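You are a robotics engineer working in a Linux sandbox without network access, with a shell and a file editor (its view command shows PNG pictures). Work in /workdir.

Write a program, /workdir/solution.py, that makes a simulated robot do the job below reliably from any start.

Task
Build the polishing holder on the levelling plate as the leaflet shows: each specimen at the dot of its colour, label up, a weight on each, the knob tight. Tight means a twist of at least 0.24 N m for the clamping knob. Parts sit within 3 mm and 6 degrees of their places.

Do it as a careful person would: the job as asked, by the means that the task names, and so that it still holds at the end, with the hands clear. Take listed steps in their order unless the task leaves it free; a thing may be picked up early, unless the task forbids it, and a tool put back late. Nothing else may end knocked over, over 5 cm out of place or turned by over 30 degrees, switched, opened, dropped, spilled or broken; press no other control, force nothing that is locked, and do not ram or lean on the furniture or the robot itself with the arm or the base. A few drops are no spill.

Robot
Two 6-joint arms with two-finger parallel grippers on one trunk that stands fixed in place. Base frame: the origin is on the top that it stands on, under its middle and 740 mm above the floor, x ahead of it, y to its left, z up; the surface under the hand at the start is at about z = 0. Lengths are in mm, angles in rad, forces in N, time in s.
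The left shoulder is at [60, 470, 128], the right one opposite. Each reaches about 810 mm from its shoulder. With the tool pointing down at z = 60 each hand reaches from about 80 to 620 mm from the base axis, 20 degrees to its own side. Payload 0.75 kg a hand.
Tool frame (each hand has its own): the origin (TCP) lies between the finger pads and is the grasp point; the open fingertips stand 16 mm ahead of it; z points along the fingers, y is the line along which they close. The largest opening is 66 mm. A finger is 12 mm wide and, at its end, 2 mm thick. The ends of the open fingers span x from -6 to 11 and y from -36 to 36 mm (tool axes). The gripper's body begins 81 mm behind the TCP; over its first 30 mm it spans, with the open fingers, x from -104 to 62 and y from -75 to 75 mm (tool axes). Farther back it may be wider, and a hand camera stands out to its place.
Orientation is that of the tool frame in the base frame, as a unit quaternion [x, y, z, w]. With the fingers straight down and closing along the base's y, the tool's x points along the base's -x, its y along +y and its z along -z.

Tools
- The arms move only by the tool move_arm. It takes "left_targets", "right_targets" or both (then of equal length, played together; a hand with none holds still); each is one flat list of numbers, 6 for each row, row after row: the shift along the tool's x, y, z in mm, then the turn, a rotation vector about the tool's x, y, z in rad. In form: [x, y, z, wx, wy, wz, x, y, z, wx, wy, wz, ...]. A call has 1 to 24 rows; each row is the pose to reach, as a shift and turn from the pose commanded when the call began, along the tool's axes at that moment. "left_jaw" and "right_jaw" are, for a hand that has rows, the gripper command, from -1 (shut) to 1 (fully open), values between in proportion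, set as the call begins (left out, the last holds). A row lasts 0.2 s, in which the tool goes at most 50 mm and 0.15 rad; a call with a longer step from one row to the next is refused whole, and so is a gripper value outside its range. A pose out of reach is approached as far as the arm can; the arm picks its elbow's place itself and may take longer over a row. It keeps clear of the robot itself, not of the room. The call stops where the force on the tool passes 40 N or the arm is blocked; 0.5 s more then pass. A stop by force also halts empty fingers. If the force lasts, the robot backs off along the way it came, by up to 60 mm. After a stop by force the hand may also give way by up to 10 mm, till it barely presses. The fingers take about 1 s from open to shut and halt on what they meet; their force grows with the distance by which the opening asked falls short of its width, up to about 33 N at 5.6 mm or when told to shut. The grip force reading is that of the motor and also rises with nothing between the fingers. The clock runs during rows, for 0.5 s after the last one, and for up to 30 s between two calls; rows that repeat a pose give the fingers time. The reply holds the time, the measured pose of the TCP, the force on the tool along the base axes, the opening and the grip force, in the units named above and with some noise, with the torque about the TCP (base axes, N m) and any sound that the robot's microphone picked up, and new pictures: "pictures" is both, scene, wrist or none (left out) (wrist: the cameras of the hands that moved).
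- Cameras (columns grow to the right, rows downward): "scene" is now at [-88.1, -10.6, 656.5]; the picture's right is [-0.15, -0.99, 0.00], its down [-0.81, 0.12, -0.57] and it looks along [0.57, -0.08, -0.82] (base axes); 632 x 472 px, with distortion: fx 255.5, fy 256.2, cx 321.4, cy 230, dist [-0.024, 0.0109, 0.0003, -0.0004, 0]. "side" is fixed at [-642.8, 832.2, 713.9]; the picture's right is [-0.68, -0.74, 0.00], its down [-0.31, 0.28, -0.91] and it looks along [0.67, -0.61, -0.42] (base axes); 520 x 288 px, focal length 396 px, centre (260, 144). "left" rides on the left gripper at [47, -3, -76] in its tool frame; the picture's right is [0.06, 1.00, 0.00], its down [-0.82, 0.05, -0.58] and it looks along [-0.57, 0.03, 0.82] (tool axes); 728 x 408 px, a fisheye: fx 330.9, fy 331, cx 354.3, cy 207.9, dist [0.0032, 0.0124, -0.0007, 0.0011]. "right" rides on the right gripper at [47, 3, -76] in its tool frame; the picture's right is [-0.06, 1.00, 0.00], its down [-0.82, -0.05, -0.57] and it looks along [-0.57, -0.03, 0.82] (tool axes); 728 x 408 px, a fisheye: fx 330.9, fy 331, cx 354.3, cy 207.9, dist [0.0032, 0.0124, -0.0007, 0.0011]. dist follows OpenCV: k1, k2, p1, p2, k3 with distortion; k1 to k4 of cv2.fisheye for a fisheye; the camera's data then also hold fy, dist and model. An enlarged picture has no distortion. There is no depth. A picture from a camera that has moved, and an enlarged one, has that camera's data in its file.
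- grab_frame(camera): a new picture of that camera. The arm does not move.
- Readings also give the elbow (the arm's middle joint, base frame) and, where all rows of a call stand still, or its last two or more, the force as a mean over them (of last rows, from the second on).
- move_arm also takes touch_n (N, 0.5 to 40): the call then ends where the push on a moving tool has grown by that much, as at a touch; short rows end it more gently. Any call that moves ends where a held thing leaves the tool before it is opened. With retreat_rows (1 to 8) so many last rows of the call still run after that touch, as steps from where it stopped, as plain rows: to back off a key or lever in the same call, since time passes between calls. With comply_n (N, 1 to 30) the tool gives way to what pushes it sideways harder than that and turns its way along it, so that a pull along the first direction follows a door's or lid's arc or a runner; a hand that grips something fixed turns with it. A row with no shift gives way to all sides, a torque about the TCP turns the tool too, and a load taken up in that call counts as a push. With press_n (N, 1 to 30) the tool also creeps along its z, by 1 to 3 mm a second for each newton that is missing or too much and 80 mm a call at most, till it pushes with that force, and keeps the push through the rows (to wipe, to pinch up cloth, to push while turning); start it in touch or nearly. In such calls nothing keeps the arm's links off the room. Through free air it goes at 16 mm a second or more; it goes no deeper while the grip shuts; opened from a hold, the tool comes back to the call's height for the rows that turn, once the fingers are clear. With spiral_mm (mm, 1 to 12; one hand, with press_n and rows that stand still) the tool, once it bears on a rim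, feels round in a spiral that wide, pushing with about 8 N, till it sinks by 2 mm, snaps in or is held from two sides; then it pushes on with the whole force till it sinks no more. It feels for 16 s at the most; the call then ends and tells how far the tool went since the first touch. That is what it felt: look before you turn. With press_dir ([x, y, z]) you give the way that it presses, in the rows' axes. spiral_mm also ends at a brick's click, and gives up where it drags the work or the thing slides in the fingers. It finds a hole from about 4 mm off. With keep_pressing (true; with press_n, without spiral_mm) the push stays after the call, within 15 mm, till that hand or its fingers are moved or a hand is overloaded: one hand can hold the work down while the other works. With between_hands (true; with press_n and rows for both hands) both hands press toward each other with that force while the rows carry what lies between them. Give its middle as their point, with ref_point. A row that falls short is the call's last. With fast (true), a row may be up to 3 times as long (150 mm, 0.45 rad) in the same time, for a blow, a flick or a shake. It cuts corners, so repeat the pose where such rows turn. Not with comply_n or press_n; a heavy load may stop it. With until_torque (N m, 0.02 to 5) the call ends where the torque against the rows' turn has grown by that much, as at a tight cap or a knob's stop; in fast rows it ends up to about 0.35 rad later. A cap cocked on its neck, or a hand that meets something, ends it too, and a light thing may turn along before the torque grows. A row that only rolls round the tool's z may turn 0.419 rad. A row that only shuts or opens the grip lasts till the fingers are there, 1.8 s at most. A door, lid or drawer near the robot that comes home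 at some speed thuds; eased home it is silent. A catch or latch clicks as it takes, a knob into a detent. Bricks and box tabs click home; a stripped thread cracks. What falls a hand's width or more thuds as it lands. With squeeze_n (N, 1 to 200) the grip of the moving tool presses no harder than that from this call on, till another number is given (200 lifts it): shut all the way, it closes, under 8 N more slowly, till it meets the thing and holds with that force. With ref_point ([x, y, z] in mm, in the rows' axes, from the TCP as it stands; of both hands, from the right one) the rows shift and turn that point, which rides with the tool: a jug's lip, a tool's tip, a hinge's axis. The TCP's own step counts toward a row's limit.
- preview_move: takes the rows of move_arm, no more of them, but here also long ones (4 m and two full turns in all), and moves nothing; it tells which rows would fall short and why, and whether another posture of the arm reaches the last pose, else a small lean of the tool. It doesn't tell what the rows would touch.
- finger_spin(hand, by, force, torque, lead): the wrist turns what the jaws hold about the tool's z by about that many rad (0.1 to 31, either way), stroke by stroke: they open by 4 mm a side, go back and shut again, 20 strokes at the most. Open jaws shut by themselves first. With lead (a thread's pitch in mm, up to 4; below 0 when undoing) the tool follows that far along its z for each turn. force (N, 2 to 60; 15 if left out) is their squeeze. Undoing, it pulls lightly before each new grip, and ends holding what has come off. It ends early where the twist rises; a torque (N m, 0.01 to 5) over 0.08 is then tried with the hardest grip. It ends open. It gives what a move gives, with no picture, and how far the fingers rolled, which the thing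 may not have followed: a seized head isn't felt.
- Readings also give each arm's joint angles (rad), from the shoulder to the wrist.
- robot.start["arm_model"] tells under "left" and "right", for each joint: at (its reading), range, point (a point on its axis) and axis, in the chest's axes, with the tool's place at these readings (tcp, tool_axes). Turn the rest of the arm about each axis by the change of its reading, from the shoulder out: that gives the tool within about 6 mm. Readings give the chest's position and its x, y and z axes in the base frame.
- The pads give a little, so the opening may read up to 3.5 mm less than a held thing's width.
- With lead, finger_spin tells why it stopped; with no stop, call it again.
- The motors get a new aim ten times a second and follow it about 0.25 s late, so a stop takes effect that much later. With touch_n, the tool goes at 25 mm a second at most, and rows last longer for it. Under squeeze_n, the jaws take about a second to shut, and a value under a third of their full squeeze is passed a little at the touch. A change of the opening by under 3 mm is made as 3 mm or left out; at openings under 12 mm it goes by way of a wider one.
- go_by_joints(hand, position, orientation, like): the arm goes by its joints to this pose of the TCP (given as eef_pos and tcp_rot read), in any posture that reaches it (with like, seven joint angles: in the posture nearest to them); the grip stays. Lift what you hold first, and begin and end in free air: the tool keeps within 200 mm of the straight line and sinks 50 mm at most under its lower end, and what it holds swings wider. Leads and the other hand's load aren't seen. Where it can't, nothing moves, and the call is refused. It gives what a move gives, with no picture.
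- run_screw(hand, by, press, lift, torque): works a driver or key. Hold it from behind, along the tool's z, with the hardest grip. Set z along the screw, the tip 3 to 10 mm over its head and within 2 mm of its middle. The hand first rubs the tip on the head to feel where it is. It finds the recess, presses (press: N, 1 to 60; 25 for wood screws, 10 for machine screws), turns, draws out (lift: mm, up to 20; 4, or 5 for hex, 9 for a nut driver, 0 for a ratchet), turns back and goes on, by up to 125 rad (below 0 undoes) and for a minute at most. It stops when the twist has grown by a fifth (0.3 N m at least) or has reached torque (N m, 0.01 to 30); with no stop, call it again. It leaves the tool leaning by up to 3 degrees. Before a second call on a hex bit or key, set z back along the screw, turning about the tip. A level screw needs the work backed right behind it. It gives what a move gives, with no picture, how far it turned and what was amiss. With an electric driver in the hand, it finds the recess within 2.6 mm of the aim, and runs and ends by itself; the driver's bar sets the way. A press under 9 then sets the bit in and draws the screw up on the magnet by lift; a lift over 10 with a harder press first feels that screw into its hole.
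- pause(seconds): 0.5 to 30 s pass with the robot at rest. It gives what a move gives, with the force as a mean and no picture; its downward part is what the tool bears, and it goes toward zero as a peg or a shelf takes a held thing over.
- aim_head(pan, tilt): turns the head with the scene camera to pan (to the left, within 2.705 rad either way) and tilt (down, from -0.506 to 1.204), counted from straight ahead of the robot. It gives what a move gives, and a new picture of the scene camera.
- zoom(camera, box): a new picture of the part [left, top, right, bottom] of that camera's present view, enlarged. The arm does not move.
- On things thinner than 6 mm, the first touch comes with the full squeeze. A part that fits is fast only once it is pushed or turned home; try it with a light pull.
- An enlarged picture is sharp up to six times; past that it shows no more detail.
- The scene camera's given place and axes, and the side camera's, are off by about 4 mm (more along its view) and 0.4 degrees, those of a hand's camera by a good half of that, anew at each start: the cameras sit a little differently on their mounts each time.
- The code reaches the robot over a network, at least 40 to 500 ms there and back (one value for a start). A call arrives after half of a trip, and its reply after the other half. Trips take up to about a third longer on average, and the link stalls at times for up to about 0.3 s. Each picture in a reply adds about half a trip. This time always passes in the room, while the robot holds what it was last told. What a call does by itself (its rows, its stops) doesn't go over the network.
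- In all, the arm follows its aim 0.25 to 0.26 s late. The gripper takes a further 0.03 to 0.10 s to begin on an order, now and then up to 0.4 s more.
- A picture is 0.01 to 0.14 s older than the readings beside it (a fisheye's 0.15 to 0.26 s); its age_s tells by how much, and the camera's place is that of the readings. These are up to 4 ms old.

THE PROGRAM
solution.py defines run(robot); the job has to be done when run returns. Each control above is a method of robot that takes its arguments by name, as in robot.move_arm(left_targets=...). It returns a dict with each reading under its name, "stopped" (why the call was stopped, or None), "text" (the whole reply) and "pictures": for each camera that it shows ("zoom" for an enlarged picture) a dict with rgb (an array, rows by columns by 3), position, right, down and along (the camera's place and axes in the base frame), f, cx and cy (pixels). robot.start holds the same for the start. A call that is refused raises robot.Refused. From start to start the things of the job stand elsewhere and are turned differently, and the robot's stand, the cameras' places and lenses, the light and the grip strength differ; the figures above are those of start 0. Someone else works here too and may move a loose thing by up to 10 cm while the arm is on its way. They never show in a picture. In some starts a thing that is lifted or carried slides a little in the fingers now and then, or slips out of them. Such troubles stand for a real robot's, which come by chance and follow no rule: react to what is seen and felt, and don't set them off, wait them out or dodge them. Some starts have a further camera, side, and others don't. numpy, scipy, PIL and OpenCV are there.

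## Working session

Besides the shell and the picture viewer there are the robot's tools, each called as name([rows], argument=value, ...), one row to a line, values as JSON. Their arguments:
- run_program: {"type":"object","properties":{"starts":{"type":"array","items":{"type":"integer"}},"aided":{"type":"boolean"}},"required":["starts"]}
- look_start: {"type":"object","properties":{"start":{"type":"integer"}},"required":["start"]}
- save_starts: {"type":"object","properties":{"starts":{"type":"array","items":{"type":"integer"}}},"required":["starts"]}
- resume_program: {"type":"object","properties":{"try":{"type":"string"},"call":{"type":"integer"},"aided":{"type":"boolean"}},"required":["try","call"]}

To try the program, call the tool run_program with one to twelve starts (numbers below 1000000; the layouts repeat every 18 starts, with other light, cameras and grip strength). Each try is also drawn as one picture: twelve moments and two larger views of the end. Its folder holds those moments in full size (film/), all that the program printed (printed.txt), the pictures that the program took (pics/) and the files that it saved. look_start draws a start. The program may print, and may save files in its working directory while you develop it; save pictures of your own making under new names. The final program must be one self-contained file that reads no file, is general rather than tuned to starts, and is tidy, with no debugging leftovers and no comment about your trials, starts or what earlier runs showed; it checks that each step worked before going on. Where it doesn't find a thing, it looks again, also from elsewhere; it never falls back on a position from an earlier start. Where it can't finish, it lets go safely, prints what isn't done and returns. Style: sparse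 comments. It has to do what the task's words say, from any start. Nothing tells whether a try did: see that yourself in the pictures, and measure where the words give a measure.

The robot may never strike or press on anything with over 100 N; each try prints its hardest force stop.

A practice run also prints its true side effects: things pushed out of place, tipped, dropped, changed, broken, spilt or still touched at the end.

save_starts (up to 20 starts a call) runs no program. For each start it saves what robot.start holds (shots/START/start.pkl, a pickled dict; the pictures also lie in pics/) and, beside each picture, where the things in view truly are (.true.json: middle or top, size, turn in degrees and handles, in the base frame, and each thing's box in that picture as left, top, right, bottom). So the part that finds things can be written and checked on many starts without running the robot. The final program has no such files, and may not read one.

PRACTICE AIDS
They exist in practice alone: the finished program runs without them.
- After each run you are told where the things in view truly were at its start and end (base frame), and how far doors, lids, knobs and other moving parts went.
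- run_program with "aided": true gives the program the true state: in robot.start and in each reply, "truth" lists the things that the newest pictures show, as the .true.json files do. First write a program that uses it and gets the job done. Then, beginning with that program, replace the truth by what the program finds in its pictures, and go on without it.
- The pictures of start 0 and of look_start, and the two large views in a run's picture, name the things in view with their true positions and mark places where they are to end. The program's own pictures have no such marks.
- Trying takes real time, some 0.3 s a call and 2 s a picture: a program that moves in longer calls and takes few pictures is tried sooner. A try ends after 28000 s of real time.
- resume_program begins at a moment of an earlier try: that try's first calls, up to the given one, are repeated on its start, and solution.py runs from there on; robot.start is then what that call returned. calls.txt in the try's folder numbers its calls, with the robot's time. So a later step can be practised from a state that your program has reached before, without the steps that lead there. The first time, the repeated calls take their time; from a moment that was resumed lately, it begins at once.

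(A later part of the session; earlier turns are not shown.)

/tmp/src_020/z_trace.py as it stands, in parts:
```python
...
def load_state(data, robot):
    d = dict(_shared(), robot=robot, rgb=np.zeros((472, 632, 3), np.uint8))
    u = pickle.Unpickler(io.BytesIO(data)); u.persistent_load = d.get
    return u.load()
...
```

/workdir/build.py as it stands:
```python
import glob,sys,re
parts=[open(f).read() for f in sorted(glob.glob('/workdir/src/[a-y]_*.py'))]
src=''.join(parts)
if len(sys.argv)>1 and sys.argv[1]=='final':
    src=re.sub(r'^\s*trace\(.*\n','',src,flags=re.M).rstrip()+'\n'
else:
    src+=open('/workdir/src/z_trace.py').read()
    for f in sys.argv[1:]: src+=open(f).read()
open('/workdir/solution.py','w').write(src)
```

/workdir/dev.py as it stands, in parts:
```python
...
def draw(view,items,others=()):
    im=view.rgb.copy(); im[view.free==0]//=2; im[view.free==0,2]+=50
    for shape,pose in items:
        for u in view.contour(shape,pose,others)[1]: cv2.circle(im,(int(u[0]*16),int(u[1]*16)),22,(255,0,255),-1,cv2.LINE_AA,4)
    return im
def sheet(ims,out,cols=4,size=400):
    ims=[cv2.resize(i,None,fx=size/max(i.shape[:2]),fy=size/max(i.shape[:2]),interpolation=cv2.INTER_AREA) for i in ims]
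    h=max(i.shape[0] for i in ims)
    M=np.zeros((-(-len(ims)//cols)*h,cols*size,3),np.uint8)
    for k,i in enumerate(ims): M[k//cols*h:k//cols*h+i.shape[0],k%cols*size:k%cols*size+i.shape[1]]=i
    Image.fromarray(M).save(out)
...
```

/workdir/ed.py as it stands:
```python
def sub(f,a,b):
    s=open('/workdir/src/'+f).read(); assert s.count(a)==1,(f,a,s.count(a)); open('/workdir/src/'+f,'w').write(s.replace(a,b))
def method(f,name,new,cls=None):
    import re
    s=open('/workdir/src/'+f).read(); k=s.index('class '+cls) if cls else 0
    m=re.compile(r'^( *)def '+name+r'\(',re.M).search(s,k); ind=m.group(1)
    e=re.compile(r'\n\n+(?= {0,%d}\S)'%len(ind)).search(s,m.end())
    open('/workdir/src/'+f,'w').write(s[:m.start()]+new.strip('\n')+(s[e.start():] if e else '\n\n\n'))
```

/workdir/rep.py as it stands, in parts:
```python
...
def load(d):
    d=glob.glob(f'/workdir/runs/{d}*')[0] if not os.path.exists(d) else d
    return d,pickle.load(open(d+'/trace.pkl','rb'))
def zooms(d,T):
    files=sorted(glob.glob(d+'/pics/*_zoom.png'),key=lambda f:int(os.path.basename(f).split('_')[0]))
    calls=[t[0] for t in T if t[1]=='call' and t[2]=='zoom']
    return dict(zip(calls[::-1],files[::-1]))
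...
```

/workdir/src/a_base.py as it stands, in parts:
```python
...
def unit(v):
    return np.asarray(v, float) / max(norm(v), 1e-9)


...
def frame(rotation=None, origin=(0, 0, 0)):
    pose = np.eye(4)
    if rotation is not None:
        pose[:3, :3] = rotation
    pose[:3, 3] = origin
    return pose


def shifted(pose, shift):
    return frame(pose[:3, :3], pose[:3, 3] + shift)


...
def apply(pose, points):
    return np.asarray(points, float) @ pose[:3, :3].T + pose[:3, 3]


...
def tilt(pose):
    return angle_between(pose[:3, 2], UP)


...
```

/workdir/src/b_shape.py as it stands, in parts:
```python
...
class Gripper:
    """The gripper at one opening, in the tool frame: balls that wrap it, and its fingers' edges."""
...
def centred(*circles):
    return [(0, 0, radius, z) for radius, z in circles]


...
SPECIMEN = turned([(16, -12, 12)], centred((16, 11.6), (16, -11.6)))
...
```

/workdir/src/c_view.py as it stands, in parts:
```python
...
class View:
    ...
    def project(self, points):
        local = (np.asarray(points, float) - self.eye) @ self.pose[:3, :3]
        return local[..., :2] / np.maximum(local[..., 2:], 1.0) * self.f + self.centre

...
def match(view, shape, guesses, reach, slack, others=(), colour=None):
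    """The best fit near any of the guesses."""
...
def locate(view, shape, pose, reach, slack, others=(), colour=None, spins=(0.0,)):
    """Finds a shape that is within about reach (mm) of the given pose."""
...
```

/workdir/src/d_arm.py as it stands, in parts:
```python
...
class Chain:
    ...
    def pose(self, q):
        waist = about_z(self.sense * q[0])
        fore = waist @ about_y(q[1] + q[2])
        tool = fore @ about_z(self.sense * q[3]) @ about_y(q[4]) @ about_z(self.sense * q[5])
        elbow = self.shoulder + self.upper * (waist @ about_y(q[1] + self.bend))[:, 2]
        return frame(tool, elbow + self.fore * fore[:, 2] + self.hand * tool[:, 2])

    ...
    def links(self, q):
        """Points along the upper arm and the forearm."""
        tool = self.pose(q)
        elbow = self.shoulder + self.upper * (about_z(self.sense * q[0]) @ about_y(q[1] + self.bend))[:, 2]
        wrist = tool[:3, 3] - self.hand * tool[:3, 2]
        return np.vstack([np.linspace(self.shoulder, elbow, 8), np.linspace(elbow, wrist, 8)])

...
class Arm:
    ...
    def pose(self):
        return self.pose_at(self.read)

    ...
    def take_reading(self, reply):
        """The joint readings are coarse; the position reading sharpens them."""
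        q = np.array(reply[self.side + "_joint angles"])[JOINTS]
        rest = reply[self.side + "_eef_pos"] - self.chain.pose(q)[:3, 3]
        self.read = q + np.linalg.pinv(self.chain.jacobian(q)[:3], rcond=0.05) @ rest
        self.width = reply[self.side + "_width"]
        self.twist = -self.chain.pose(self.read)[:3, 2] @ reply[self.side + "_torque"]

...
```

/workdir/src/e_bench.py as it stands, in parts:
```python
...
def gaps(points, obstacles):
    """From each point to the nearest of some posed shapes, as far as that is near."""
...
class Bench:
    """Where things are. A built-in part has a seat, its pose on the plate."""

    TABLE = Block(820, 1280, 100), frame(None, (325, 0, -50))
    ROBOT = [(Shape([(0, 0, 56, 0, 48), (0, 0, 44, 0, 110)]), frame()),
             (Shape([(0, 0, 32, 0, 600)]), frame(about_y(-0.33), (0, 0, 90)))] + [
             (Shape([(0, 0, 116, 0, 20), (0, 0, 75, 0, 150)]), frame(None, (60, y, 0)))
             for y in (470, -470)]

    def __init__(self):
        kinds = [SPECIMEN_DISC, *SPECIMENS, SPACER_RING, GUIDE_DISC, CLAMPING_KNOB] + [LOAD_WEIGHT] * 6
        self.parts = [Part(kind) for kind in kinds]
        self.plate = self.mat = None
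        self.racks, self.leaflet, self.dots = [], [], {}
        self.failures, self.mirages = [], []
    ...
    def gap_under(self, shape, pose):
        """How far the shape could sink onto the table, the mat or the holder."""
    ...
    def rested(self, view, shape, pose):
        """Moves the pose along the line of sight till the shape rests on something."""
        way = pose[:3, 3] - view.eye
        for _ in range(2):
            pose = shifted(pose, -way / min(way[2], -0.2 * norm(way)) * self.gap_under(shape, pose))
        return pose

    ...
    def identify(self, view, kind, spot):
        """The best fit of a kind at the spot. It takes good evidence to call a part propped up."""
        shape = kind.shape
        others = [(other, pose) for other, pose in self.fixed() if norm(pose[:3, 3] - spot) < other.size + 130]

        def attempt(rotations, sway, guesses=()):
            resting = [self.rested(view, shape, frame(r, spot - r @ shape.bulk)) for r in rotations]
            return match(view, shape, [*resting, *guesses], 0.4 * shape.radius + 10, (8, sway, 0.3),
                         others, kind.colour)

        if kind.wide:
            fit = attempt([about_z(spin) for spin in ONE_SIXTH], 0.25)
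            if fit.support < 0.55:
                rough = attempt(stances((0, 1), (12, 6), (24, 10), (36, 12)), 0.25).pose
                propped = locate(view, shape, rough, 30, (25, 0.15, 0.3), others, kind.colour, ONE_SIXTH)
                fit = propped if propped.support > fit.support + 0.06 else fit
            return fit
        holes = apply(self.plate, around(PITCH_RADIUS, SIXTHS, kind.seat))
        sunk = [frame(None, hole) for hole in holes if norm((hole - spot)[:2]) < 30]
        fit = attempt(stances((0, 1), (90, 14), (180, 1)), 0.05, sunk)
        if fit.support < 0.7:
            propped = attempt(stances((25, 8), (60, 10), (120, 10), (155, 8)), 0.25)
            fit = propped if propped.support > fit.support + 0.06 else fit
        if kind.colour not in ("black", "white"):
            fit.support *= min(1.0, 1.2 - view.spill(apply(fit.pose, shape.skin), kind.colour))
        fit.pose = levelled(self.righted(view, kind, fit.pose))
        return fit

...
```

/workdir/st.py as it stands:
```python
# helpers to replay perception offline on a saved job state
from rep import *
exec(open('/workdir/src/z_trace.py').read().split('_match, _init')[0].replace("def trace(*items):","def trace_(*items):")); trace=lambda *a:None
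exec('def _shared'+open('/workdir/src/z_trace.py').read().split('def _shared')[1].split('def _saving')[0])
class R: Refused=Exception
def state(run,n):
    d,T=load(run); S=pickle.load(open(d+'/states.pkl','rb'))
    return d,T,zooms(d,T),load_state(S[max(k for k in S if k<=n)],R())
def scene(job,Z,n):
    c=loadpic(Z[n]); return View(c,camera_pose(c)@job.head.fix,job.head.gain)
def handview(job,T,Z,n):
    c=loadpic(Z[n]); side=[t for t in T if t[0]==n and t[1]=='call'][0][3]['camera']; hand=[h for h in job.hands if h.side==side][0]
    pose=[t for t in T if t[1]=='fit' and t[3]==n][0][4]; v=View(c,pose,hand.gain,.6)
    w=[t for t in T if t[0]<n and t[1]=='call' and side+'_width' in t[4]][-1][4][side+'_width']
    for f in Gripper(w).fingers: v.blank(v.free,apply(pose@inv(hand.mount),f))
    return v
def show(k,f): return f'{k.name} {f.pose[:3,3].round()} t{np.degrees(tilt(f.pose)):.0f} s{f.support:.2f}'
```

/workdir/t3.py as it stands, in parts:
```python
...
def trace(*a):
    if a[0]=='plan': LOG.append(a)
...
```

```bash
cd /workdir && export OMP_NUM_THREADS=1; cat > k9.py <<'E'
from st import *
n_all=0
for d in sorted(sum((glob.glob(f'runs/{a}*') for a in sys.argv[1:]),[])):
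    d,T=load(d); Z=zooms(d,T); S=pickle.load(open(d+'/states.pkl','rb'))
    cam={t[0]:t[3]['camera'] for t in T if t[1]=='call' and t[2]=='zoom'}
    done=set(); name=None
    for t in T:
        if t[1]=='plan': name=t[2]
        if t[1]=='fit' and t[2]=='identify' and cam[t[3]]!='scene' and t[3] not in done and name:
            n=t[3]; done.add(n)
            job=load_state(S[max(k for k in S if k<n)],R()); B=job.bench
            kind=[p.kind for p in B.parts if p.kind.name==name][0]
            if kind.wide: continue
            old=[u for u in T if u[1]=='fit' and u[2]=='identify' and u[3]==n][:2]
            n_all+=1
            if old[0][7]>=0.7: continue
            v=handview(job,T,Z,n)
            f=B.identify(v,kind,apply(old[0][6],kind.shape.bulk))
            print(d[-7:],n,' | '.join(f'{u[6][:3,3].round()} t{np.degrees(tilt(u[6])):.0f} s{u[7]:.2f}' for u in old),'=>',show(kind,f),f'gap {B.gap_under(kind.shape,f.pose):.1f}')
print(n_all)
E
python3 - <<'E'
from ed import *
sub('src/e_bench.py','''        if fit.support < 0.7:
            propped = attempt(''','''        if fit.support < 0.7:
            again = locate(view, shape, fit.pose, 10, (8, 0.05, 0.3), others, kind.colour)
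            fit = again if again.support > fit.support else fit
            propped = attempt(''')
E
python3 k9.py 023 022 2>&1 | cut -c1-190
```

```text
_start3 78 [ 264. -288.   17.] t180 s0.62 | [ 264. -288.   27.] t21 s0.52 => green specimen [ 264. -288.   17.] t0 s0.62 gap -3.1
_start3 100 [ 179. -195.   16.] t178 s0.60 | [ 179. -197.   31.] t158 s0.50 => black specimen [ 179. -196.   21.] t1 s0.71 gap 0.4
_start3 353 [ 466. -254.   30.] t1 s0.69 | [ 468. -254.   41.] t158 s0.39 => load weight [ 466. -254.   30.] t1 s0.70 gap -1.1
_start3 374 [ 467. -361.   30.] t1 s0.69 | [ 470. -360.   41.] t157 s0.48 => load weight [ 467. -361.   30.] t1 s0.69 gap -1.2
_start3 475 [ 324. -437.   32.] t1 s0.67 | [ 328. -431.   34.] t21 s0.34 => load weight [ 324. -437.   32.] t1 s0.68 gap 0.6
start42 126 [ 245. -313.   24.] t88 s0.55 | [ 244. -311.   27.] t158 s0.35 => yellow specimen [ 245. -313.   24.] t89 s0.55 gap -0.3
start42 383 [ 466. -157.   28.] t179 s0.62 | [ 458. -155.   34.] t164 s0.33 => load weight [ 466. -157.   28.] t179 s0.62 gap -3.8
start42 398 [ 206. -186.   21.] t90 s0.55 | [ 215. -187.   32.] t153 s0.29 => load weight [ 206. -186.   21.] t90 s0.55 gap 1.0
start46 65 [ 255. -335.   15.] t178 s0.67 | [ 253. -335.   27.] t23 s0.57 => green specimen [ 255. -335.   15.] t2 s0.67 gap -5.0
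start46 83 [  33. -126.    8.] t1 s0.68 | [  32. -127.   20.] t157 s0.60 => black specimen [  33. -126.    8.] t2 s0.69 gap -4.0
start46 119 [ 271. -458.   18.] t1 s0.64 | [ 273. -458.   23.] t161 s0.60 => red specimen [ 270. -458.   21.] t0 s0.84 gap 1.0
start46 180 [329. 290.  13.] t179 s0.61 | [329. 288.  13.] t19 s0.93 => spacer ring [329. 288.  13.] t19 s0.93 gap 1.7
start46 336 [ 275. -288.   20.] t89 s0.54 | [ 264. -304.   16.] t55 s0.36 => load weight [ 275. -288.   20.] t89 s0.54 gap -0.2
start46 377 [ 374. -335.   29.] t0 s0.59 | [ 381. -335.   30.] t21 s0.48 => load weight [ 374. -336.   29.] t0 s0.60 gap -1.8
start47 62 [ 257. -239.   15.] t1 s0.63 | [ 256. -240.   27.] t157 s0.54 => green specimen [ 256. -240.   19.] t0 s0.74 gap -0.7
start47 82 [ 148. -152.   19.] t0 s0.49 | [ 150. -152.   16.] t18 s0.79 => black specimen [ 150. -152.   16.] t18 s0.79 gap -0.6
start48 334 [ 505. -157.   13.] t90 s0.25 | [ 504. -157.   18.] t67 s0.30 => load weight [ 505. -157.   12.] t90 s0.24 gap -0.0
start48 464 [ 505. -162.   10.] t90 s0.24 | [ 512. -180.   20.] t28 s0.27 => load weight [ 505. -164.   14.] t90 s0.27 gap 1.8
start48 466 [ 516. -174.   10.] t89 s0.23 | [ 508. -168.   10.] t60 s0.29 => load weight [ 501. -177.   19.] t180 s0.23 gap -12.3
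start48 479 [ 507. -162.   10.] t90 s0.51 | [ 498. -166.   19.] t123 s0.31 => load weight [ 507. -162.   10.] t90 s0.51 gap -2.1
start48 516 [ 493. -145.   19.] t90 s0.44 | [ 493. -155.   23.] t120 s0.45 => load weight [ 494. -146.   19.] t90 s0.42 gap -0.0
start48 518 [ 506. -159.   13.] t90 s0.54 | [ 499. -148.   18.] t124 s0.42 => load weight [ 508. -163.   11.] t90 s0.59 gap -0.8
start48 521 [ 511. -166.    9.] t91 s0.64 | [ 504. -164.   17.] t119 s0.26 => load weight [ 511. -166.    9.] t91 s0.64 gap -3.5
start48 558 [ 506. -170.   16.] t90 s0.41 | [ 494. -156.   23.] t120 s0.47 => load weight [ 494. -155.   23.] t120 s0.45 gap 1.2
start48 560 [ 505. -160.   13.] t90 s0.60 | [ 499. -148.   18.] t123 s0.39 => load weight [ 507. -162.   11.] t90 s0.61 gap -0.7
start48 563 [ 507. -160.   17.] t90 s0.59 | [ 507. -174.   29.] t155 s0.31 => load weight [ 508. -157.   12.] t89 s0.54 gap 0.5
start48 565 [ 507. -164.    9.] t90 s0.47 | [ 504. -161.   19.] t64 s0.35 => load weight [ 507. -164.    9.] t90 s0.47 gap -3.5
start48 602 [ 505. -157.   13.] t90 s0.50 | [ 495. -155.   23.] t120 s0.46 => load weight [ 517. -180.   11.] t90 s0.48 gap -0.9
start48 604 [ 506. -160.   13.] t91 s0.58 | [ 498. -148.   17.] t119 s0.37 => load weight [ 507. -163.   11.] t91 s0.60 gap -1.1
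start48 618 [676. 487.  13.] t90 s0.43 | [653. 485.  23.] t111 s0.37 => load weight [679. 487.  12.] t90 s0.36 gap -0.5
start48 620 [691. 474.  11.] t90 s0.16 | [681. 477.  25.] t151 s0.17 => load weight [689. 474.   9.] t90 s0.19 gap -2.8
start48 622 [684. 558.   8.] t90 s0.16 | [691. 557.  15.] t123 s0.33 => load weight [684. 538.  25.] t123 s0.37 gap 2.8
start48 659 [ 501. -162.   20.] t90 s0.40 | [ 493. -154.   24.] t120 s0.51 => load weight [ 493. -155.   23.] t120 s0.52 gap 1.4
start48 661 [ 504. -158.   14.] t90 s0.55 | [ 498. -148.   18.] t124 s0.36 => load weight [ 506. -162.   11.] t90 s0.57 gap -0.7
start48 684 [ 508. -163.   12.] t90 s0.48 | [ 498. -166.   24.] t122 s0.37 => load weight [ 509. -164.   11.] t90 s0.49 gap -0.7
start48 690 [ 512. -158.    9.] t90 s0.31 | [ 501. -164.   20.] t122 s0.35 => load weight [ 511. -162.   21.] t90 s0.32 gap 9.0
start48 728 [ 497. -150.   17.] t90 s0.39 | [ 493. -155.   23.] t120 s0.45 => load weight [ 495. -157.   22.] t120 s0.46 gap 0.5
start48 730 [ 505. -158.   14.] t90 s0.54 | [ 500. -158.   12.] t59 s0.38 => load weight [ 507. -163.   11.] t91 s0.59 gap -0.9
start48 744 [680. 490.  13.] t90 s0.43 | [673. 479.  28.] t156 s0.35 => load weight [683. 490.  11.] t90 s0.37 gap -0.7
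start48 746 [679. 487.  13.] t90 s0.35 | [659. 485.  23.] t115 s0.39 => load weight [682. 487.  12.] t90 s0.30 gap -0.4
start48 753 [ 511. -165.   10.] t90 s0.53 | [ 499. -166.   24.] t121 s0.36 => load weight [ 511. -165.    9.] t90 s0.53 gap -3.0
start48 759 [ 528. -165.   11.] t90 s0.27 | [ 501. -163.   20.] t123 s0.32 => load weight [ 526. -166.   12.] t90 s0.30 gap 0.0
start48 797 [ 492. -146.   20.] t90 s0.38 | [ 493. -155.   24.] t120 s0.47 => load weight [ 495. -157.   23.] t120 s0.48 gap 0.6
start48 799 [ 506. -159.   13.] t90 s0.55 | [ 500. -158.   12.] t59 s0.38 => load weight [ 508. -163.   11.] t90 s0.60 gap -0.8
start48 813 [680. 488.  13.] t90 s0.43 | [673. 477.  28.] t156 s0.37 => load weight [683. 488.  11.] t90 s0.36 gap -0.7
start48 815 [679. 487.  14.] t90 s0.34 | [659. 485.  23.] t115 s0.37 => load weight [682. 487.  12.] t90 s0.28 gap -0.4
start48 822 [ 510. -165.   10.] t90 s0.52 | [ 499. -167.   23.] t123 s0.33 => load weight [ 510. -165.    9.] t90 s0.53 gap -2.7
start48 828 [ 511. -159.   12.] t90 s0.31 | [ 501. -163.   19.] t123 s0.31 => load weight [ 513. -158.   10.] t90 s0.44 gap -1.5
start49 66 [ 254. -242.   15.] t178 s0.65 | [ 253. -244.   28.] t156 s0.55 => green specimen [ 254. -242.   15.] t2 s0.65 gap -5.3
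start49 88 [  34. -116.    9.] t2 s0.58 | [  33. -117.   21.] t156 s0.47 => black specimen [  34. -116.    9.] t2 s0.58 gap -3.4
start49 128 [ 252. -313.   16.] t1 s0.66 | [ 252. -314.   27.] t23 s0.56 => red specimen [ 252. -314.   20.] t0 s0.77 gap -0.5
start49 151 [  44. -310.   10.] t2 s0.69 | [  43. -312.   22.] t155 s0.55 => blue specimen [  44. -310.   10.] t1 s0.68 gap -2.7
start49 249 [321. 384.  10.] t0 s0.51 | [320. 382.  14.] t20 s0.81 => clamping knob [320. 382.  14.] t20 s0.81 gap 2.0
start49 370 [365. -88.  26.] t179 s0.59 | [370. -92.  24.] t57 s0.28 => load weight [365. -88.  26.] t179 s0.59 gap -5.2
start49 385 [434. -50.  19.] t91 s0.54 | [437. -47.  22.] t64 s0.26 => load weight [434. -69.  18.] t88 s0.73 gap -1.6
start49 408 [ 506. -318.   11.] t90 s0.59 | [ 505. -320.   16.] t122 s0.31 => load weight [ 506. -318.   11.] t90 s0.58 gap -1.5
start49 410 [ 508. -318.    9.] t90 s0.36 | [ 495. -332.    6.] t56 s0.38 => load weight [ 506. -320.   12.] t89 s0.65 gap -0.3
start51 61 [ 211. -237.   16.] t178 s0.63 | [ 210. -238.   29.] t156 s0.46 => green specimen [ 211. -237.   16.] t1 s0.62 gap -4.0
start51 148 [  51. -159.    9.] t2 s0.70 | [  49. -160.   21.] t24 s0.52 => blue specimen [  50. -159.   11.] t2 s0.72 gap -1.4
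start51 368 [336. -87.  26.] t179 s0.51 | [336. -87.  28.] t157 s0.29 => load weight [326. -82.  39.] t179 s0.31 gap -4.2
start51 370 [332. -87.  33.] t179 s0.60 | [339. -93.  33.] t155 s0.25 => load weight [335. -89.  42.] t179 s0.29 gap 11.1
start51 384 [ 209. -311.   21.] t90 s0.63 | [ 223. -326.   34.] t155 s0.30 => load weight [ 225. -327.   20.] t90 s0.37 gap -0.0
start51 410 [ 457. -156.   19.] t90 s0.29 | [ 458. -150.   15.] t61 s0.33 => load weight [ 454. -163.   22.] t120 s0.35 gap -8.0
_start8 66 [ 265. -185.   16.] t179 s0.65 | [ 264. -186.   29.] t25 s0.61 => green specimen [ 265. -185.   16.] t1 s0.64 gap -4.4
_start8 86 [ 150. -155.   10.] t2 s0.67 | [ 149. -156.   22.] t156 s0.59 => black specimen [ 150. -155.   10.] t2 s0.67 gap -2.4
_start8 435 [ 414. -344.   25.] t0 s0.64 | [ 422. -343.   25.] t20 s0.39 => load weight [ 415. -344.   25.] t0 s0.65 gap 1.6
_start8 477 [ 407. -203.   32.] t178 s0.55 | [ 405. -204.   32.] t12 s0.85 => load weight [ 408. -201.   32.] t2 s0.87 gap 0.8
start36 62 [ 235. -347.   14.] t179 s0.65 | [ 234. -347.   25.] t24 s0.49 => green specimen [ 235. -347.   14.] t1 s0.64 gap -6.2
start36 83 [  63. -123.   10.] t178 s0.41 | [  63. -123.   19.] t23 s0.38 => black specimen [  63. -123.   10.] t1 s0.41 gap -2.9
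start36 244 [287. 258.  19.] t0 s0.40 | [286. 261.  16.] t13 s0.40 => clamping knob [287. 258.  19.] t0 s0.40 gap 2.2
start36 246 [287. 259.  17.] t1 s0.40 | [288. 260.  17.] t11 s0.38 => clamping knob [287. 259.  17.] t1 s0.40 gap -0.3
start36 345 [ 308. -470.   21.] t90 s0.18 | [ 307. -475.   37.] t151 s0.16 => load weight [ 300. -476.   36.] t180 s0.15 gap 4.8
start36 347 [ 302. -467.   30.] t1 s0.68 | [ 309. -466.   32.] t22 s0.48 => load weight [ 302. -467.   29.] t1 s0.68 gap -1.6
start36 366 [ 364. -243.   29.] t1 s0.64 | [ 363. -248.   30.] t18 s0.41 => load weight [ 364. -243.   29.] t1 s0.64 gap -2.3
start37 129 [ 259. -410.   17.] t179 s0.70 | [ 258. -411.   30.] t157 s0.60 => red specimen [ 259. -410.   17.] t1 s0.70 gap -3.3
start37 151 [ 149. -354.   19.] t1 s0.48 | [ 153. -354.   18.] t154 s0.95 => blue specimen [ 154. -354.   18.] t26 s0.95 gap 0.6
start37 186 [ 156. -355.   23.] t90 s0.39 | [ 150. -354.   13.] t162 s0.80 => white specimen [ 150. -354.   13.] t18 s0.49 gap -3.1
start37 188 [ 148. -354.   20.] t1 s0.42 | [ 153. -354.   19.] t25 s0.94 => blue specimen [ 153. -354.   19.] t25 s0.94 gap 1.0
start37 260 [300. 235.  20.] t0 s0.60 | [300. 235.  20.] t2 s0.57 => clamping knob [300. 235.  20.] t0 s0.60 gap 3.0
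start45 83 [  80. -170.   11.] t180 s0.68 | [  79. -171.   21.] t22 s0.48 => black specimen [  80. -170.   11.] t0 s0.68 gap -1.4
start45 128 [ 232. -399.   18.] t0 s0.27 | [ 232. -397.   19.] t151 s0.72 => red specimen [ 233. -399.   21.] t31 s0.76 gap 2.6
start45 200 [221. 377.  13.] t1 s0.49 | [221. 375.  12.] t23 s0.90 => spacer ring [221. 375.  12.] t23 s0.91 gap -0.3
start48 85 [ 130. -112.   12.] t0 s0.65 | [ 130. -112.   20.] t157 s0.46 => black specimen [ 130. -112.   12.] t0 s0.65 gap 0.3
start48 343 [ 515. -165.   13.] t93 s0.35 | [ 503. -170.   30.] t154 s0.30 => load weight [ 515. -164.   11.] t92 s0.34 gap -1.9
start48 362 [ 112. -169.   11.] t90 s0.67 | [  91. -171.   23.] t27 s0.30 => load weight [ 112. -169.   11.] t90 s0.67 gap -0.8
start50 62 [ 273. -292.   17.] t180 s0.66 | [ 273. -292.   26.] t159 s0.55 => green specimen [ 272. -292.   21.] t0 s0.78 gap 1.3
start52 63 [ 260. -235.   16.] t1 s0.66 | [ 259. -236.   27.] t159 s0.63 => green specimen [ 260. -235.   16.] t1 s0.65 gap -4.1
start52 196 [210. 379.  13.] t180 s0.38 | [210. 378.  13.] t153 s0.88 => spacer ring [210. 378.  13.] t27 s0.87 gap 0.4
start53 99 [ 149. -141.   20.] t180 s0.49 | [ 151. -140.   16.] t162 s0.84 => black specimen [ 151. -140.   16.] t18 s0.84 gap -0.2
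start64 64 [ 248. -346.   21.] t179 s0.45 | [ 249. -345.   25.] t22 s0.62 => green specimen [ 249. -345.   26.] t23 s0.54 gap 1.2
start64 83 [  32. -136.   11.] t179 s0.59 | [  32. -136.   18.] t22 s0.44 => black specimen [  32. -136.   12.] t1 s0.59 gap -0.7
start64 165 [ 242. -273.   19.] t0 s0.52 | [ 242. -273.   29.] t157 s0.35 => white specimen [ 242. -273.   19.] t0 s0.52 gap -1.3
start64 167 [ 242. -272.   20.] t180 s0.55 | [ 243. -271.   26.] t157 s0.32 => white specimen [ 242. -272.   20.] t0 s0.55 gap -0.3
start64 187 [ 249. -341.   17.] t2 s0.68 | [ 249. -349.   25.] t157 s0.43 => white specimen [ 249. -342.   17.] t1 s0.43 gap -3.0
start64 209 [332. 279.  15.] t1 s0.63 | [332. 278.  14.] t162 s0.91 => spacer ring [332. 278.  14.] t18 s0.91 gap 3.5
start64 281 [259. 251.  21.] t0 s0.62 | [259. 251.  22.] t7 s0.65 => clamping knob [259. 251.  21.] t0 s0.62 gap 4.3
start64 364 [ 271. -297.   20.] t89 s0.57 | [ 263. -315.   17.] t57 s0.31 => load weight [ 272. -297.   20.] t89 s0.56 gap 0.0
307Traceback (most recent call last):
  File "<stdin>", line 2, in <module>
  File "/workdir/ed.py", line 2, in sub
    s=open('/workdir/src/'+f).read(); assert s.count(a)==1,(f,a,s.count(a)); open('/workdir/src/'+f,'w').write(s.replace(a,b))
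      ~~~~^^^^^^^^^^^^^^^^^^^
FileNotFoundError: [Errno 2] No such file or directory: '/workdir/src/src/e_bench.py'
```

```bash
cd /workdir && export OMP_NUM_THREADS=1; python3 - <<'E'
from ed import *
sub('e_bench.py','''        if fit.support < 0.7:
            propped = attempt(''','''        if fit.support < 0.7:
            again = locate(view, shape, fit.pose, 10, (8, 0.05, 0.3), others, kind.colour)
            fit = again if again.support > fit.support else fit
            propped = attempt(''')
E
cat > k8.py <<'E'
from st import *
ims=[]
for run,n,k in (('023_start64',64,1),('023_start52',63,1),('022_start46',65,1),('022_start8',86,2)):
    d,T,Z,job=state(run,n-1)
    v=handview(job,T,Z,n); B=job.bench; part=B.parts[k]; kind=part.kind; shape=kind.shape
    f=B.identify(v,kind,apply(part.pose,shape.bulk)); print(run,show(kind,f))
    p=frame(None,f.pose[:3,3]); p=B.rested(v,shape,p); way=unit(p[:3,3]-v.eye); out=[]
    for dz in range(-9,7,2):
        g=match(v,shape,[shifted(p,way*dz/way[2])],8,(8,.05,.3),[],kind.colour); out.append(f'{dz}:{g.pose[2,3]-p[2,3]:.1f}/{g.support:.2f}')
        if dz in(-7,-3,1,5):
            u=v.project(g.pose[:3,3]).astype(int); ims.append(draw(v,[(shape,g.pose)])[u[1]-80:u[1]+80,u[0]-80:u[0]+80])
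    print('   ',*out); print('   take',[(t[6][:3,3].round(1),round(t[7],2)) for t in T if t[1]=='fit' and t[2]=='take' and t[0]>n][0])
sheet(ims,'v/a.png',4,300)
E
python3 k8.py
```

```text
023_start64 green specimen [ 249. -344.   15.] t0 s0.61
    -9:-6.5/0.64 -7:-5.7/0.62 -5:-4.7/0.62 -3:-4.3/0.62 -1:-2.3/0.66 1:1.2/0.45 3:1.7/0.45 5:6.9/0.52
   take (array([ 242.4, -345.6,   29.3]), 0.53)
023_start52 green specimen [ 260. -234.   13.] t2 s0.77
    -9:-8.6/0.72 -7:-8.6/0.70 -5:-7.3/0.77 -3:-3.9/0.67 -1:-3.8/0.66 1:-3.6/0.65 3:0.7/0.78 5:4.7/0.47
   take (array([ 259.4, -235. ,   20.3]), 0.67)
022_start46 green specimen [ 256. -334.   11.] t2 s0.71
    -9:-8.4/0.70 -7:-8.3/0.70 -5:-8.1/0.72 -3:-4.8/0.67 -1:-4.6/0.67 1:-4.5/0.67 3:3.1/0.41 5:5.1/0.42
   take (array([ 254. , -334.8,   19.6]), 0.6)
022_start8 black specimen [ 151. -154.    6.] t3 s0.78
    -9:-2.7/0.67 -7:-2.6/0.67 -5:-2.4/0.67 -3:-2.2/0.67 -1:-2.0/0.67 1:-1.9/0.67 3:2.0/0.77 5:2.0/0.77
   take (array([ 149.8, -154.8,   12.5]), 0.64)
```

View /workdir/v/a.png

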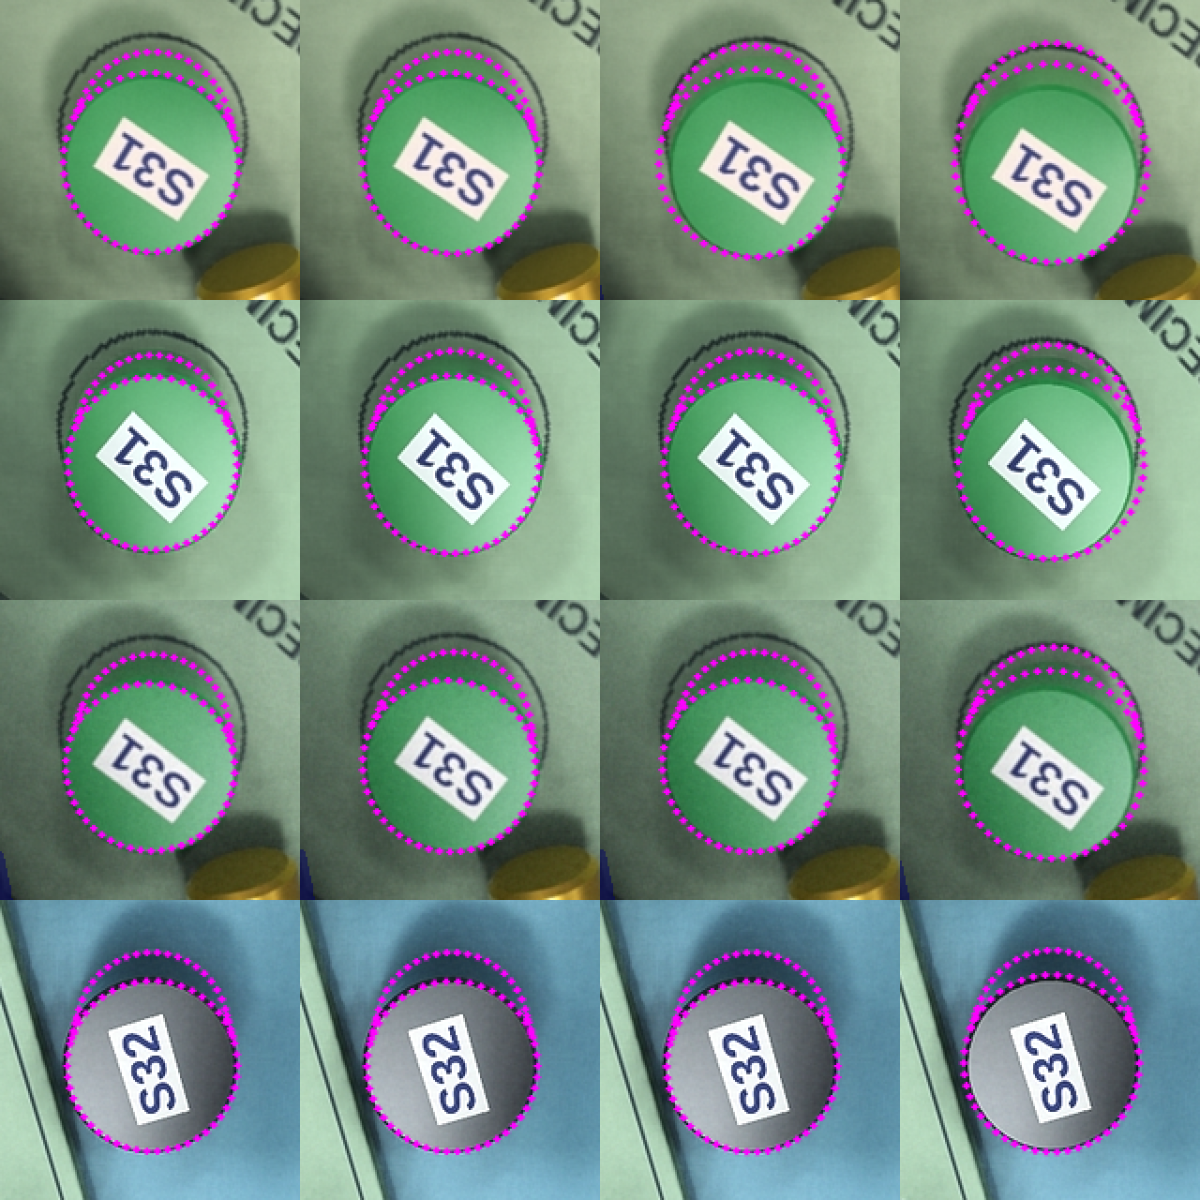

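```bash
cd /workdir && export OMP_NUM_THREADS=1; cat > k10.py <<'E'
from st import *
from collections import defaultdict
M={'old':SPECIMEN.circles}
for c in (0.6,0.8,1.0,1.2): M[f'c{c}']=centred((16-c,12),(16,12-c),(16,c-12),(16-c,-12))
res=defaultdict(list)
for d in sorted(glob.glob('runs/023*')+glob.glob('runs/022*'))[::2]:
    d,T=load(d); Z=zooms(d,T); S=pickle.load(open(d+'/states.pkl','rb'))
    cam={t[0]:t[3]['camera'] for t in T if t[1]=='call' and t[2]=='zoom'}
    done=set()
    for t in T:
        if t[1]=='plan': name=t[2]
        if t[1]=='fit' and t[5]=='SPECIMEN' and t[2] in('identify','take','measure_hold') and cam[t[3]]!='scene' and t[3] not in done and t[7]>.4:
            n=t[3]; done.add(n)
            if min(tilt(t[6]),np.pi-tilt(t[6]))>.1 or 'specimen' not in name: continue
            job=load_state(S[max(k for k in S if k<n)],R()); B=job.bench
            v=handview(job,T,Z,n); p=frame(t[6][:3,:3],t[6][:3,3])
            if t[2]=='identify': p=B.rested(v,SPECIMEN,p)
            for m,c in M.items():
                SPECIMEN.circles=c
                f=locate(v,SPECIMEN,p,10,(8,.05,.1) if t[2]!='measure_hold' else (3,.1,.1))
                way=unit(p[:3,3]-v.eye); off=(f.pose-p)[:3,3]
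                res[t[2],m].append((f.support,off@way,norm(np.cross(off,way)),norm(off[:2]),np.degrees(min(tilt(f.pose),np.pi-tilt(f.pose)))))
for k,v in sorted(res.items()):
    v=np.array(v); print(k,len(v),'support %.2f (p10 %.2f)'%(v[:,0].mean(),np.percentile(v[:,0],10)),'depth %.1f±%.1f'%(v[:,1].mean(),v[:,1].std()),'across %.2f xy %.2f tilt %.1f'%tuple(v[:,2:].mean(0)))
E
time python3 k10.py
```

```text
('identify', 'c0.6') 56 support 0.62 (p10 0.55) depth -0.5±1.8 across 0.21 xy 0.36 tilt 0.4
('identify', 'c0.8') 56 support 0.64 (p10 0.56) depth -0.4±1.6 across 0.17 xy 0.35 tilt 0.3
('identify', 'c1.0') 56 support 0.64 (p10 0.55) depth -0.8±1.6 across 0.19 xy 0.36 tilt 0.4
('identify', 'c1.2') 56 support 0.58 (p10 0.51) depth -1.7±2.0 across 0.29 xy 0.46 tilt 0.4
('identify', 'old') 56 support 0.84 (p10 0.70) depth 0.4±2.1 across 0.10 xy 0.40 tilt 0.6
('measure_hold', 'c0.6') 96 support 0.68 (p10 0.63) depth -0.8±0.7 across 0.10 xy 0.37 tilt 1.3
('measure_hold', 'c0.8') 96 support 0.74 (p10 0.66) depth -1.7±0.9 across 0.14 xy 0.68 tilt 1.2
('measure_hold', 'c1.0') 96 support 0.68 (p10 0.59) depth -2.3±0.8 across 0.18 xy 0.85 tilt 1.3
('measure_hold', 'c1.2') 96 support 0.60 (p10 0.55) depth -3.1±1.1 across 0.24 xy 1.09 tilt 1.8
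('measure_hold', 'old') 96 support 0.78 (p10 0.72) depth 0.0±0.2 across 0.01 xy 0.04 tilt 1.4
('take', 'c0.6') 47 support 0.61 (p10 0.55) depth -0.4±0.5 across 0.12 xy 0.13 tilt 0.4
('take', 'c0.8') 47 support 0.65 (p10 0.59) depth -0.7±0.6 across 0.11 xy 0.17 tilt 0.3
('take', 'c1.0') 47 support 0.61 (p10 0.53) depth -1.5±0.9 across 0.21 xy 0.33 tilt 0.4
('take', 'c1.2') 47 support 0.54 (p10 0.49) depth -2.1±1.0 across 0.29 xy 0.44 tilt 0.5
('take', 'old') 47 support 0.80 (p10 0.68) depth 0.0±0.6 across 0.04 xy 0.07 tilt 0.6
real	0m33.464s
user	0m32.393s
sys	0m0.551s
```

```bash
cd /workdir && export OMP_NUM_THREADS=1; cat > k8.py <<'E'
from st import *
d,T,Z,job=state('023_start37',153); h=job.hands[1]
print(h.chain.limits)
for n in (150,152,154,187,189,191,192):
    r=[t for t in T if t[0]==n and t[1]=='call'][0][4]; h.take_reading(r); p=h.chain.pose(h.read); g=Gripper(h.width)
    pts=apply(p,g.points); gp=gaps(pts,job.bench.ROBOT)-g.margins; k=gp.argmin()
    L=h.chain.links(h.read)
    D=norm(pts[:,None]-L[None,:8],axis=2)-g.margins[:,None]; i,j=np.unravel_index(D.argmin(),D.shape)
    print(n,h.read,p[:3,3].round(),'x',p[:3,0],'z',p[:3,2],'gap %.0f'%gp[k],g.points[k],'upper %.0f'%D.min(),g.points[i],j,'wrist',(L[-1]-h.chain.shoulder).round())
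E
python3 k8.py; grep -h -o "out of reach.*" runs/02*/calls.txt | head; python3 - <<'E'
import pickle,glob
for d in sorted(glob.glob('/workdir/runs/0[12]*')):
    try: T=pickle.load(open(d+'/trace.pkl','rb'))
    except Exception: continue
    for t in T:
        if t[1]=='call' and 'out of reach' in t[4].get('text',''):
            print(d[-12:],t[0],[l for l in t[4]['text'].split('\n') if 'out of reach' in l][0][50:170])
E
```

```text
[[-3.05  3.05]
 [-1.82  1.22]
 [ 0.03  3.11]
 [-3.05  3.05]
 [-1.83  2.2 ]
 [-3.05  3.05]]
150 [ 1.16 -0.61  2.56 -0.18  1.24  0.73] [ 148. -350.   99.] x [-0.88 -0.47 -0.07] z [ 0.13 -0.11 -0.99] gap 26 [ 31.  -50.1 -52. ] upper 103 [ 48.   0. -82.] 0 wrist [ 62. 142. 168.]
152 [ 1.03 -0.48  2.63 -0.13  1.08  0.82] [ 155. -355.   59.] x [-0.96 -0.27 -0.02] z [ 0.05 -0.13 -0.99] gap 22 [ 10. -64. -90.] upper 99 [ 31.  -50.1 -52. ] 0 wrist [ 84. 141. 128.]
154 [ 1.03 -0.48  2.64 -0.13  1.06  0.83] [ 156. -355.   56.] x [-0.96 -0.27 -0.02] z [ 0.06 -0.13 -0.99] gap 21 [ 10. -64. -90.] upper 99 [ 10. -64. -90.] 0 wrist [ 84. 140. 126.]
187 [ 1.25 -0.56  2.56 -0.22  1.26  0.56] [ 145. -347.   96.] x [-0.72 -0.69 -0.  ] z [ 0.16 -0.16 -0.97] gap 24 [ 48.   0. -82.] upper 100 [ 48.   0. -82.] 0 wrist [ 52. 156. 162.]
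189 [ 1.24 -0.32  2.57 -0.27  1.16  0.62] [ 153. -347.   56.] x [-0.73 -0.67  0.1 ] z [ 0.15 -0.31 -0.94] gap 31 [ 48.   0. -82.] upper 106 [ 48.   0. -82.] 0 wrist [ 63. 185. 116.]
191 [ 1.21 -0.28  2.62 -0.29  1.06  0.63] [ 157. -353.   36.] x [-0.73 -0.67  0.1 ] z [ 0.15 -0.31 -0.94] gap 26 [ 48.   0. -82.] upper 102 [ 48.   0. -82.] 0 wrist [ 67. 178.  95.]
192 [ 1.21 -0.27  2.62 -0.29  1.05  0.62] [ 156. -354.   34.] x [-0.73 -0.67  0.1 ] z [ 0.15 -0.31 -0.94] gap 26 [ 48.   0. -82.] upper 101 [ 48.   0. -82.] 0 wrist [ 67. 178.  94.]
/022_start48 691 arm can: row 12 (row 12: the arm would meet the robot's body; short by 17.0 mm and 0.035 rad)
/022_start48 760 arm can: row 12 (row 12: the arm would meet the robot's body; short by 16.0 mm and 0.017 rad)
/022_start48 829 arm can: row 12 (row 12: the arm would meet the robot's body; short by 16.0 mm and 0.017 rad)
/023_start37 154 arm can: row 3 (row 3: the arm would meet the robot's body; short by 9.0 mm and 0.0 rad)
```

```bash
cd /workdir && python3 - <<'E'
from ed import *
sub('e_bench.py','(0, 0, 75, 0, 150)]','(0, 0, 96, 0, 170)]')
E
python3 build.py final && python3 - <<'E'
import ast,re,collections
src=open('/workdir/solution.py').read()
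for i,l in enumerate(src.split('\n'),1):
    if len(l)>108: print(i,len(l),l.strip()[:60])
words=collections.Counter(re.findall(r'[A-Za-z_]\w*',src))
tree=ast.parse(src)
for n in ast.walk(tree):
    if isinstance(n,(ast.FunctionDef,ast.ClassDef)) and words[n.name]<2: print('unused',n.name)
    if isinstance(n,ast.alias) and words[(n.asname or n.name)]<2: print('unused import',n.name)
    if isinstance(n,ast.FunctionDef):
        st={m.id for m in ast.walk(n) if isinstance(m,ast.Name) and isinstance(m.ctx,ast.Store)}|{a.arg for a in n.args.args}
        ld={m.id for m in ast.walk(n) if isinstance(m,ast.Name) and isinstance(m.ctx,ast.Load)}
        if st-ld-{'_','self'}: print(n.name,st-ld)
at=collections.defaultdict(set)
for n in ast.walk(tree):
    if isinstance(n,ast.Attribute): at[n.attr].add(type(n.ctx).__name__)
print([a for a,c in at.items() if c=={'Store'}])
for n in tree.body:
    if isinstance(n,ast.Assign):
        for m in ast.walk(n.targets[0]):
            if isinstance(m,ast.Name) and words[m.id]<2: print('unused const',m.id)
print(len(src.split('\n')))
E
```

```text
534 109 fit.support *= min(1.0, view.doubt + view.fill(flesh[unhidde
980 110 if kind.colour == colour and 0.35 < depth / view.scale(spot)
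984 111 fit.support *= 1 if (view.fill(insert, "yellow") > 0.2) == (
1014 111 others = [(other, pose) for other, pose in self.fixed() if n
1073 113 good = norm(np.cross(off, toward)) < 2.8 * play and tilt(fit
1351 109 corners = self.read, self.raised(self.pose, height), self.ra
1373 113 if (self.chain.room(self.joints(tool)) > 0.25 and norm((tool
1447 116 loose, snug = (Planner.crowding(grip.width + spare, tool, be
1481 115 fit = locate(self.head.look(box_around(pose[:3, 3], (100, 10
1486 110 fit = locate(view, Group(marks), pose, 14, (8, 0.04, 0.04), 
1697 118 if hand in looked and norm(step[:3]) < 45 and norm(step[3:])
1822 112 covering = part is not None and part.kind in (SPACER_RING, G
unused swing
outline {'eye'}
outline {'eye'}
[]
1867
```

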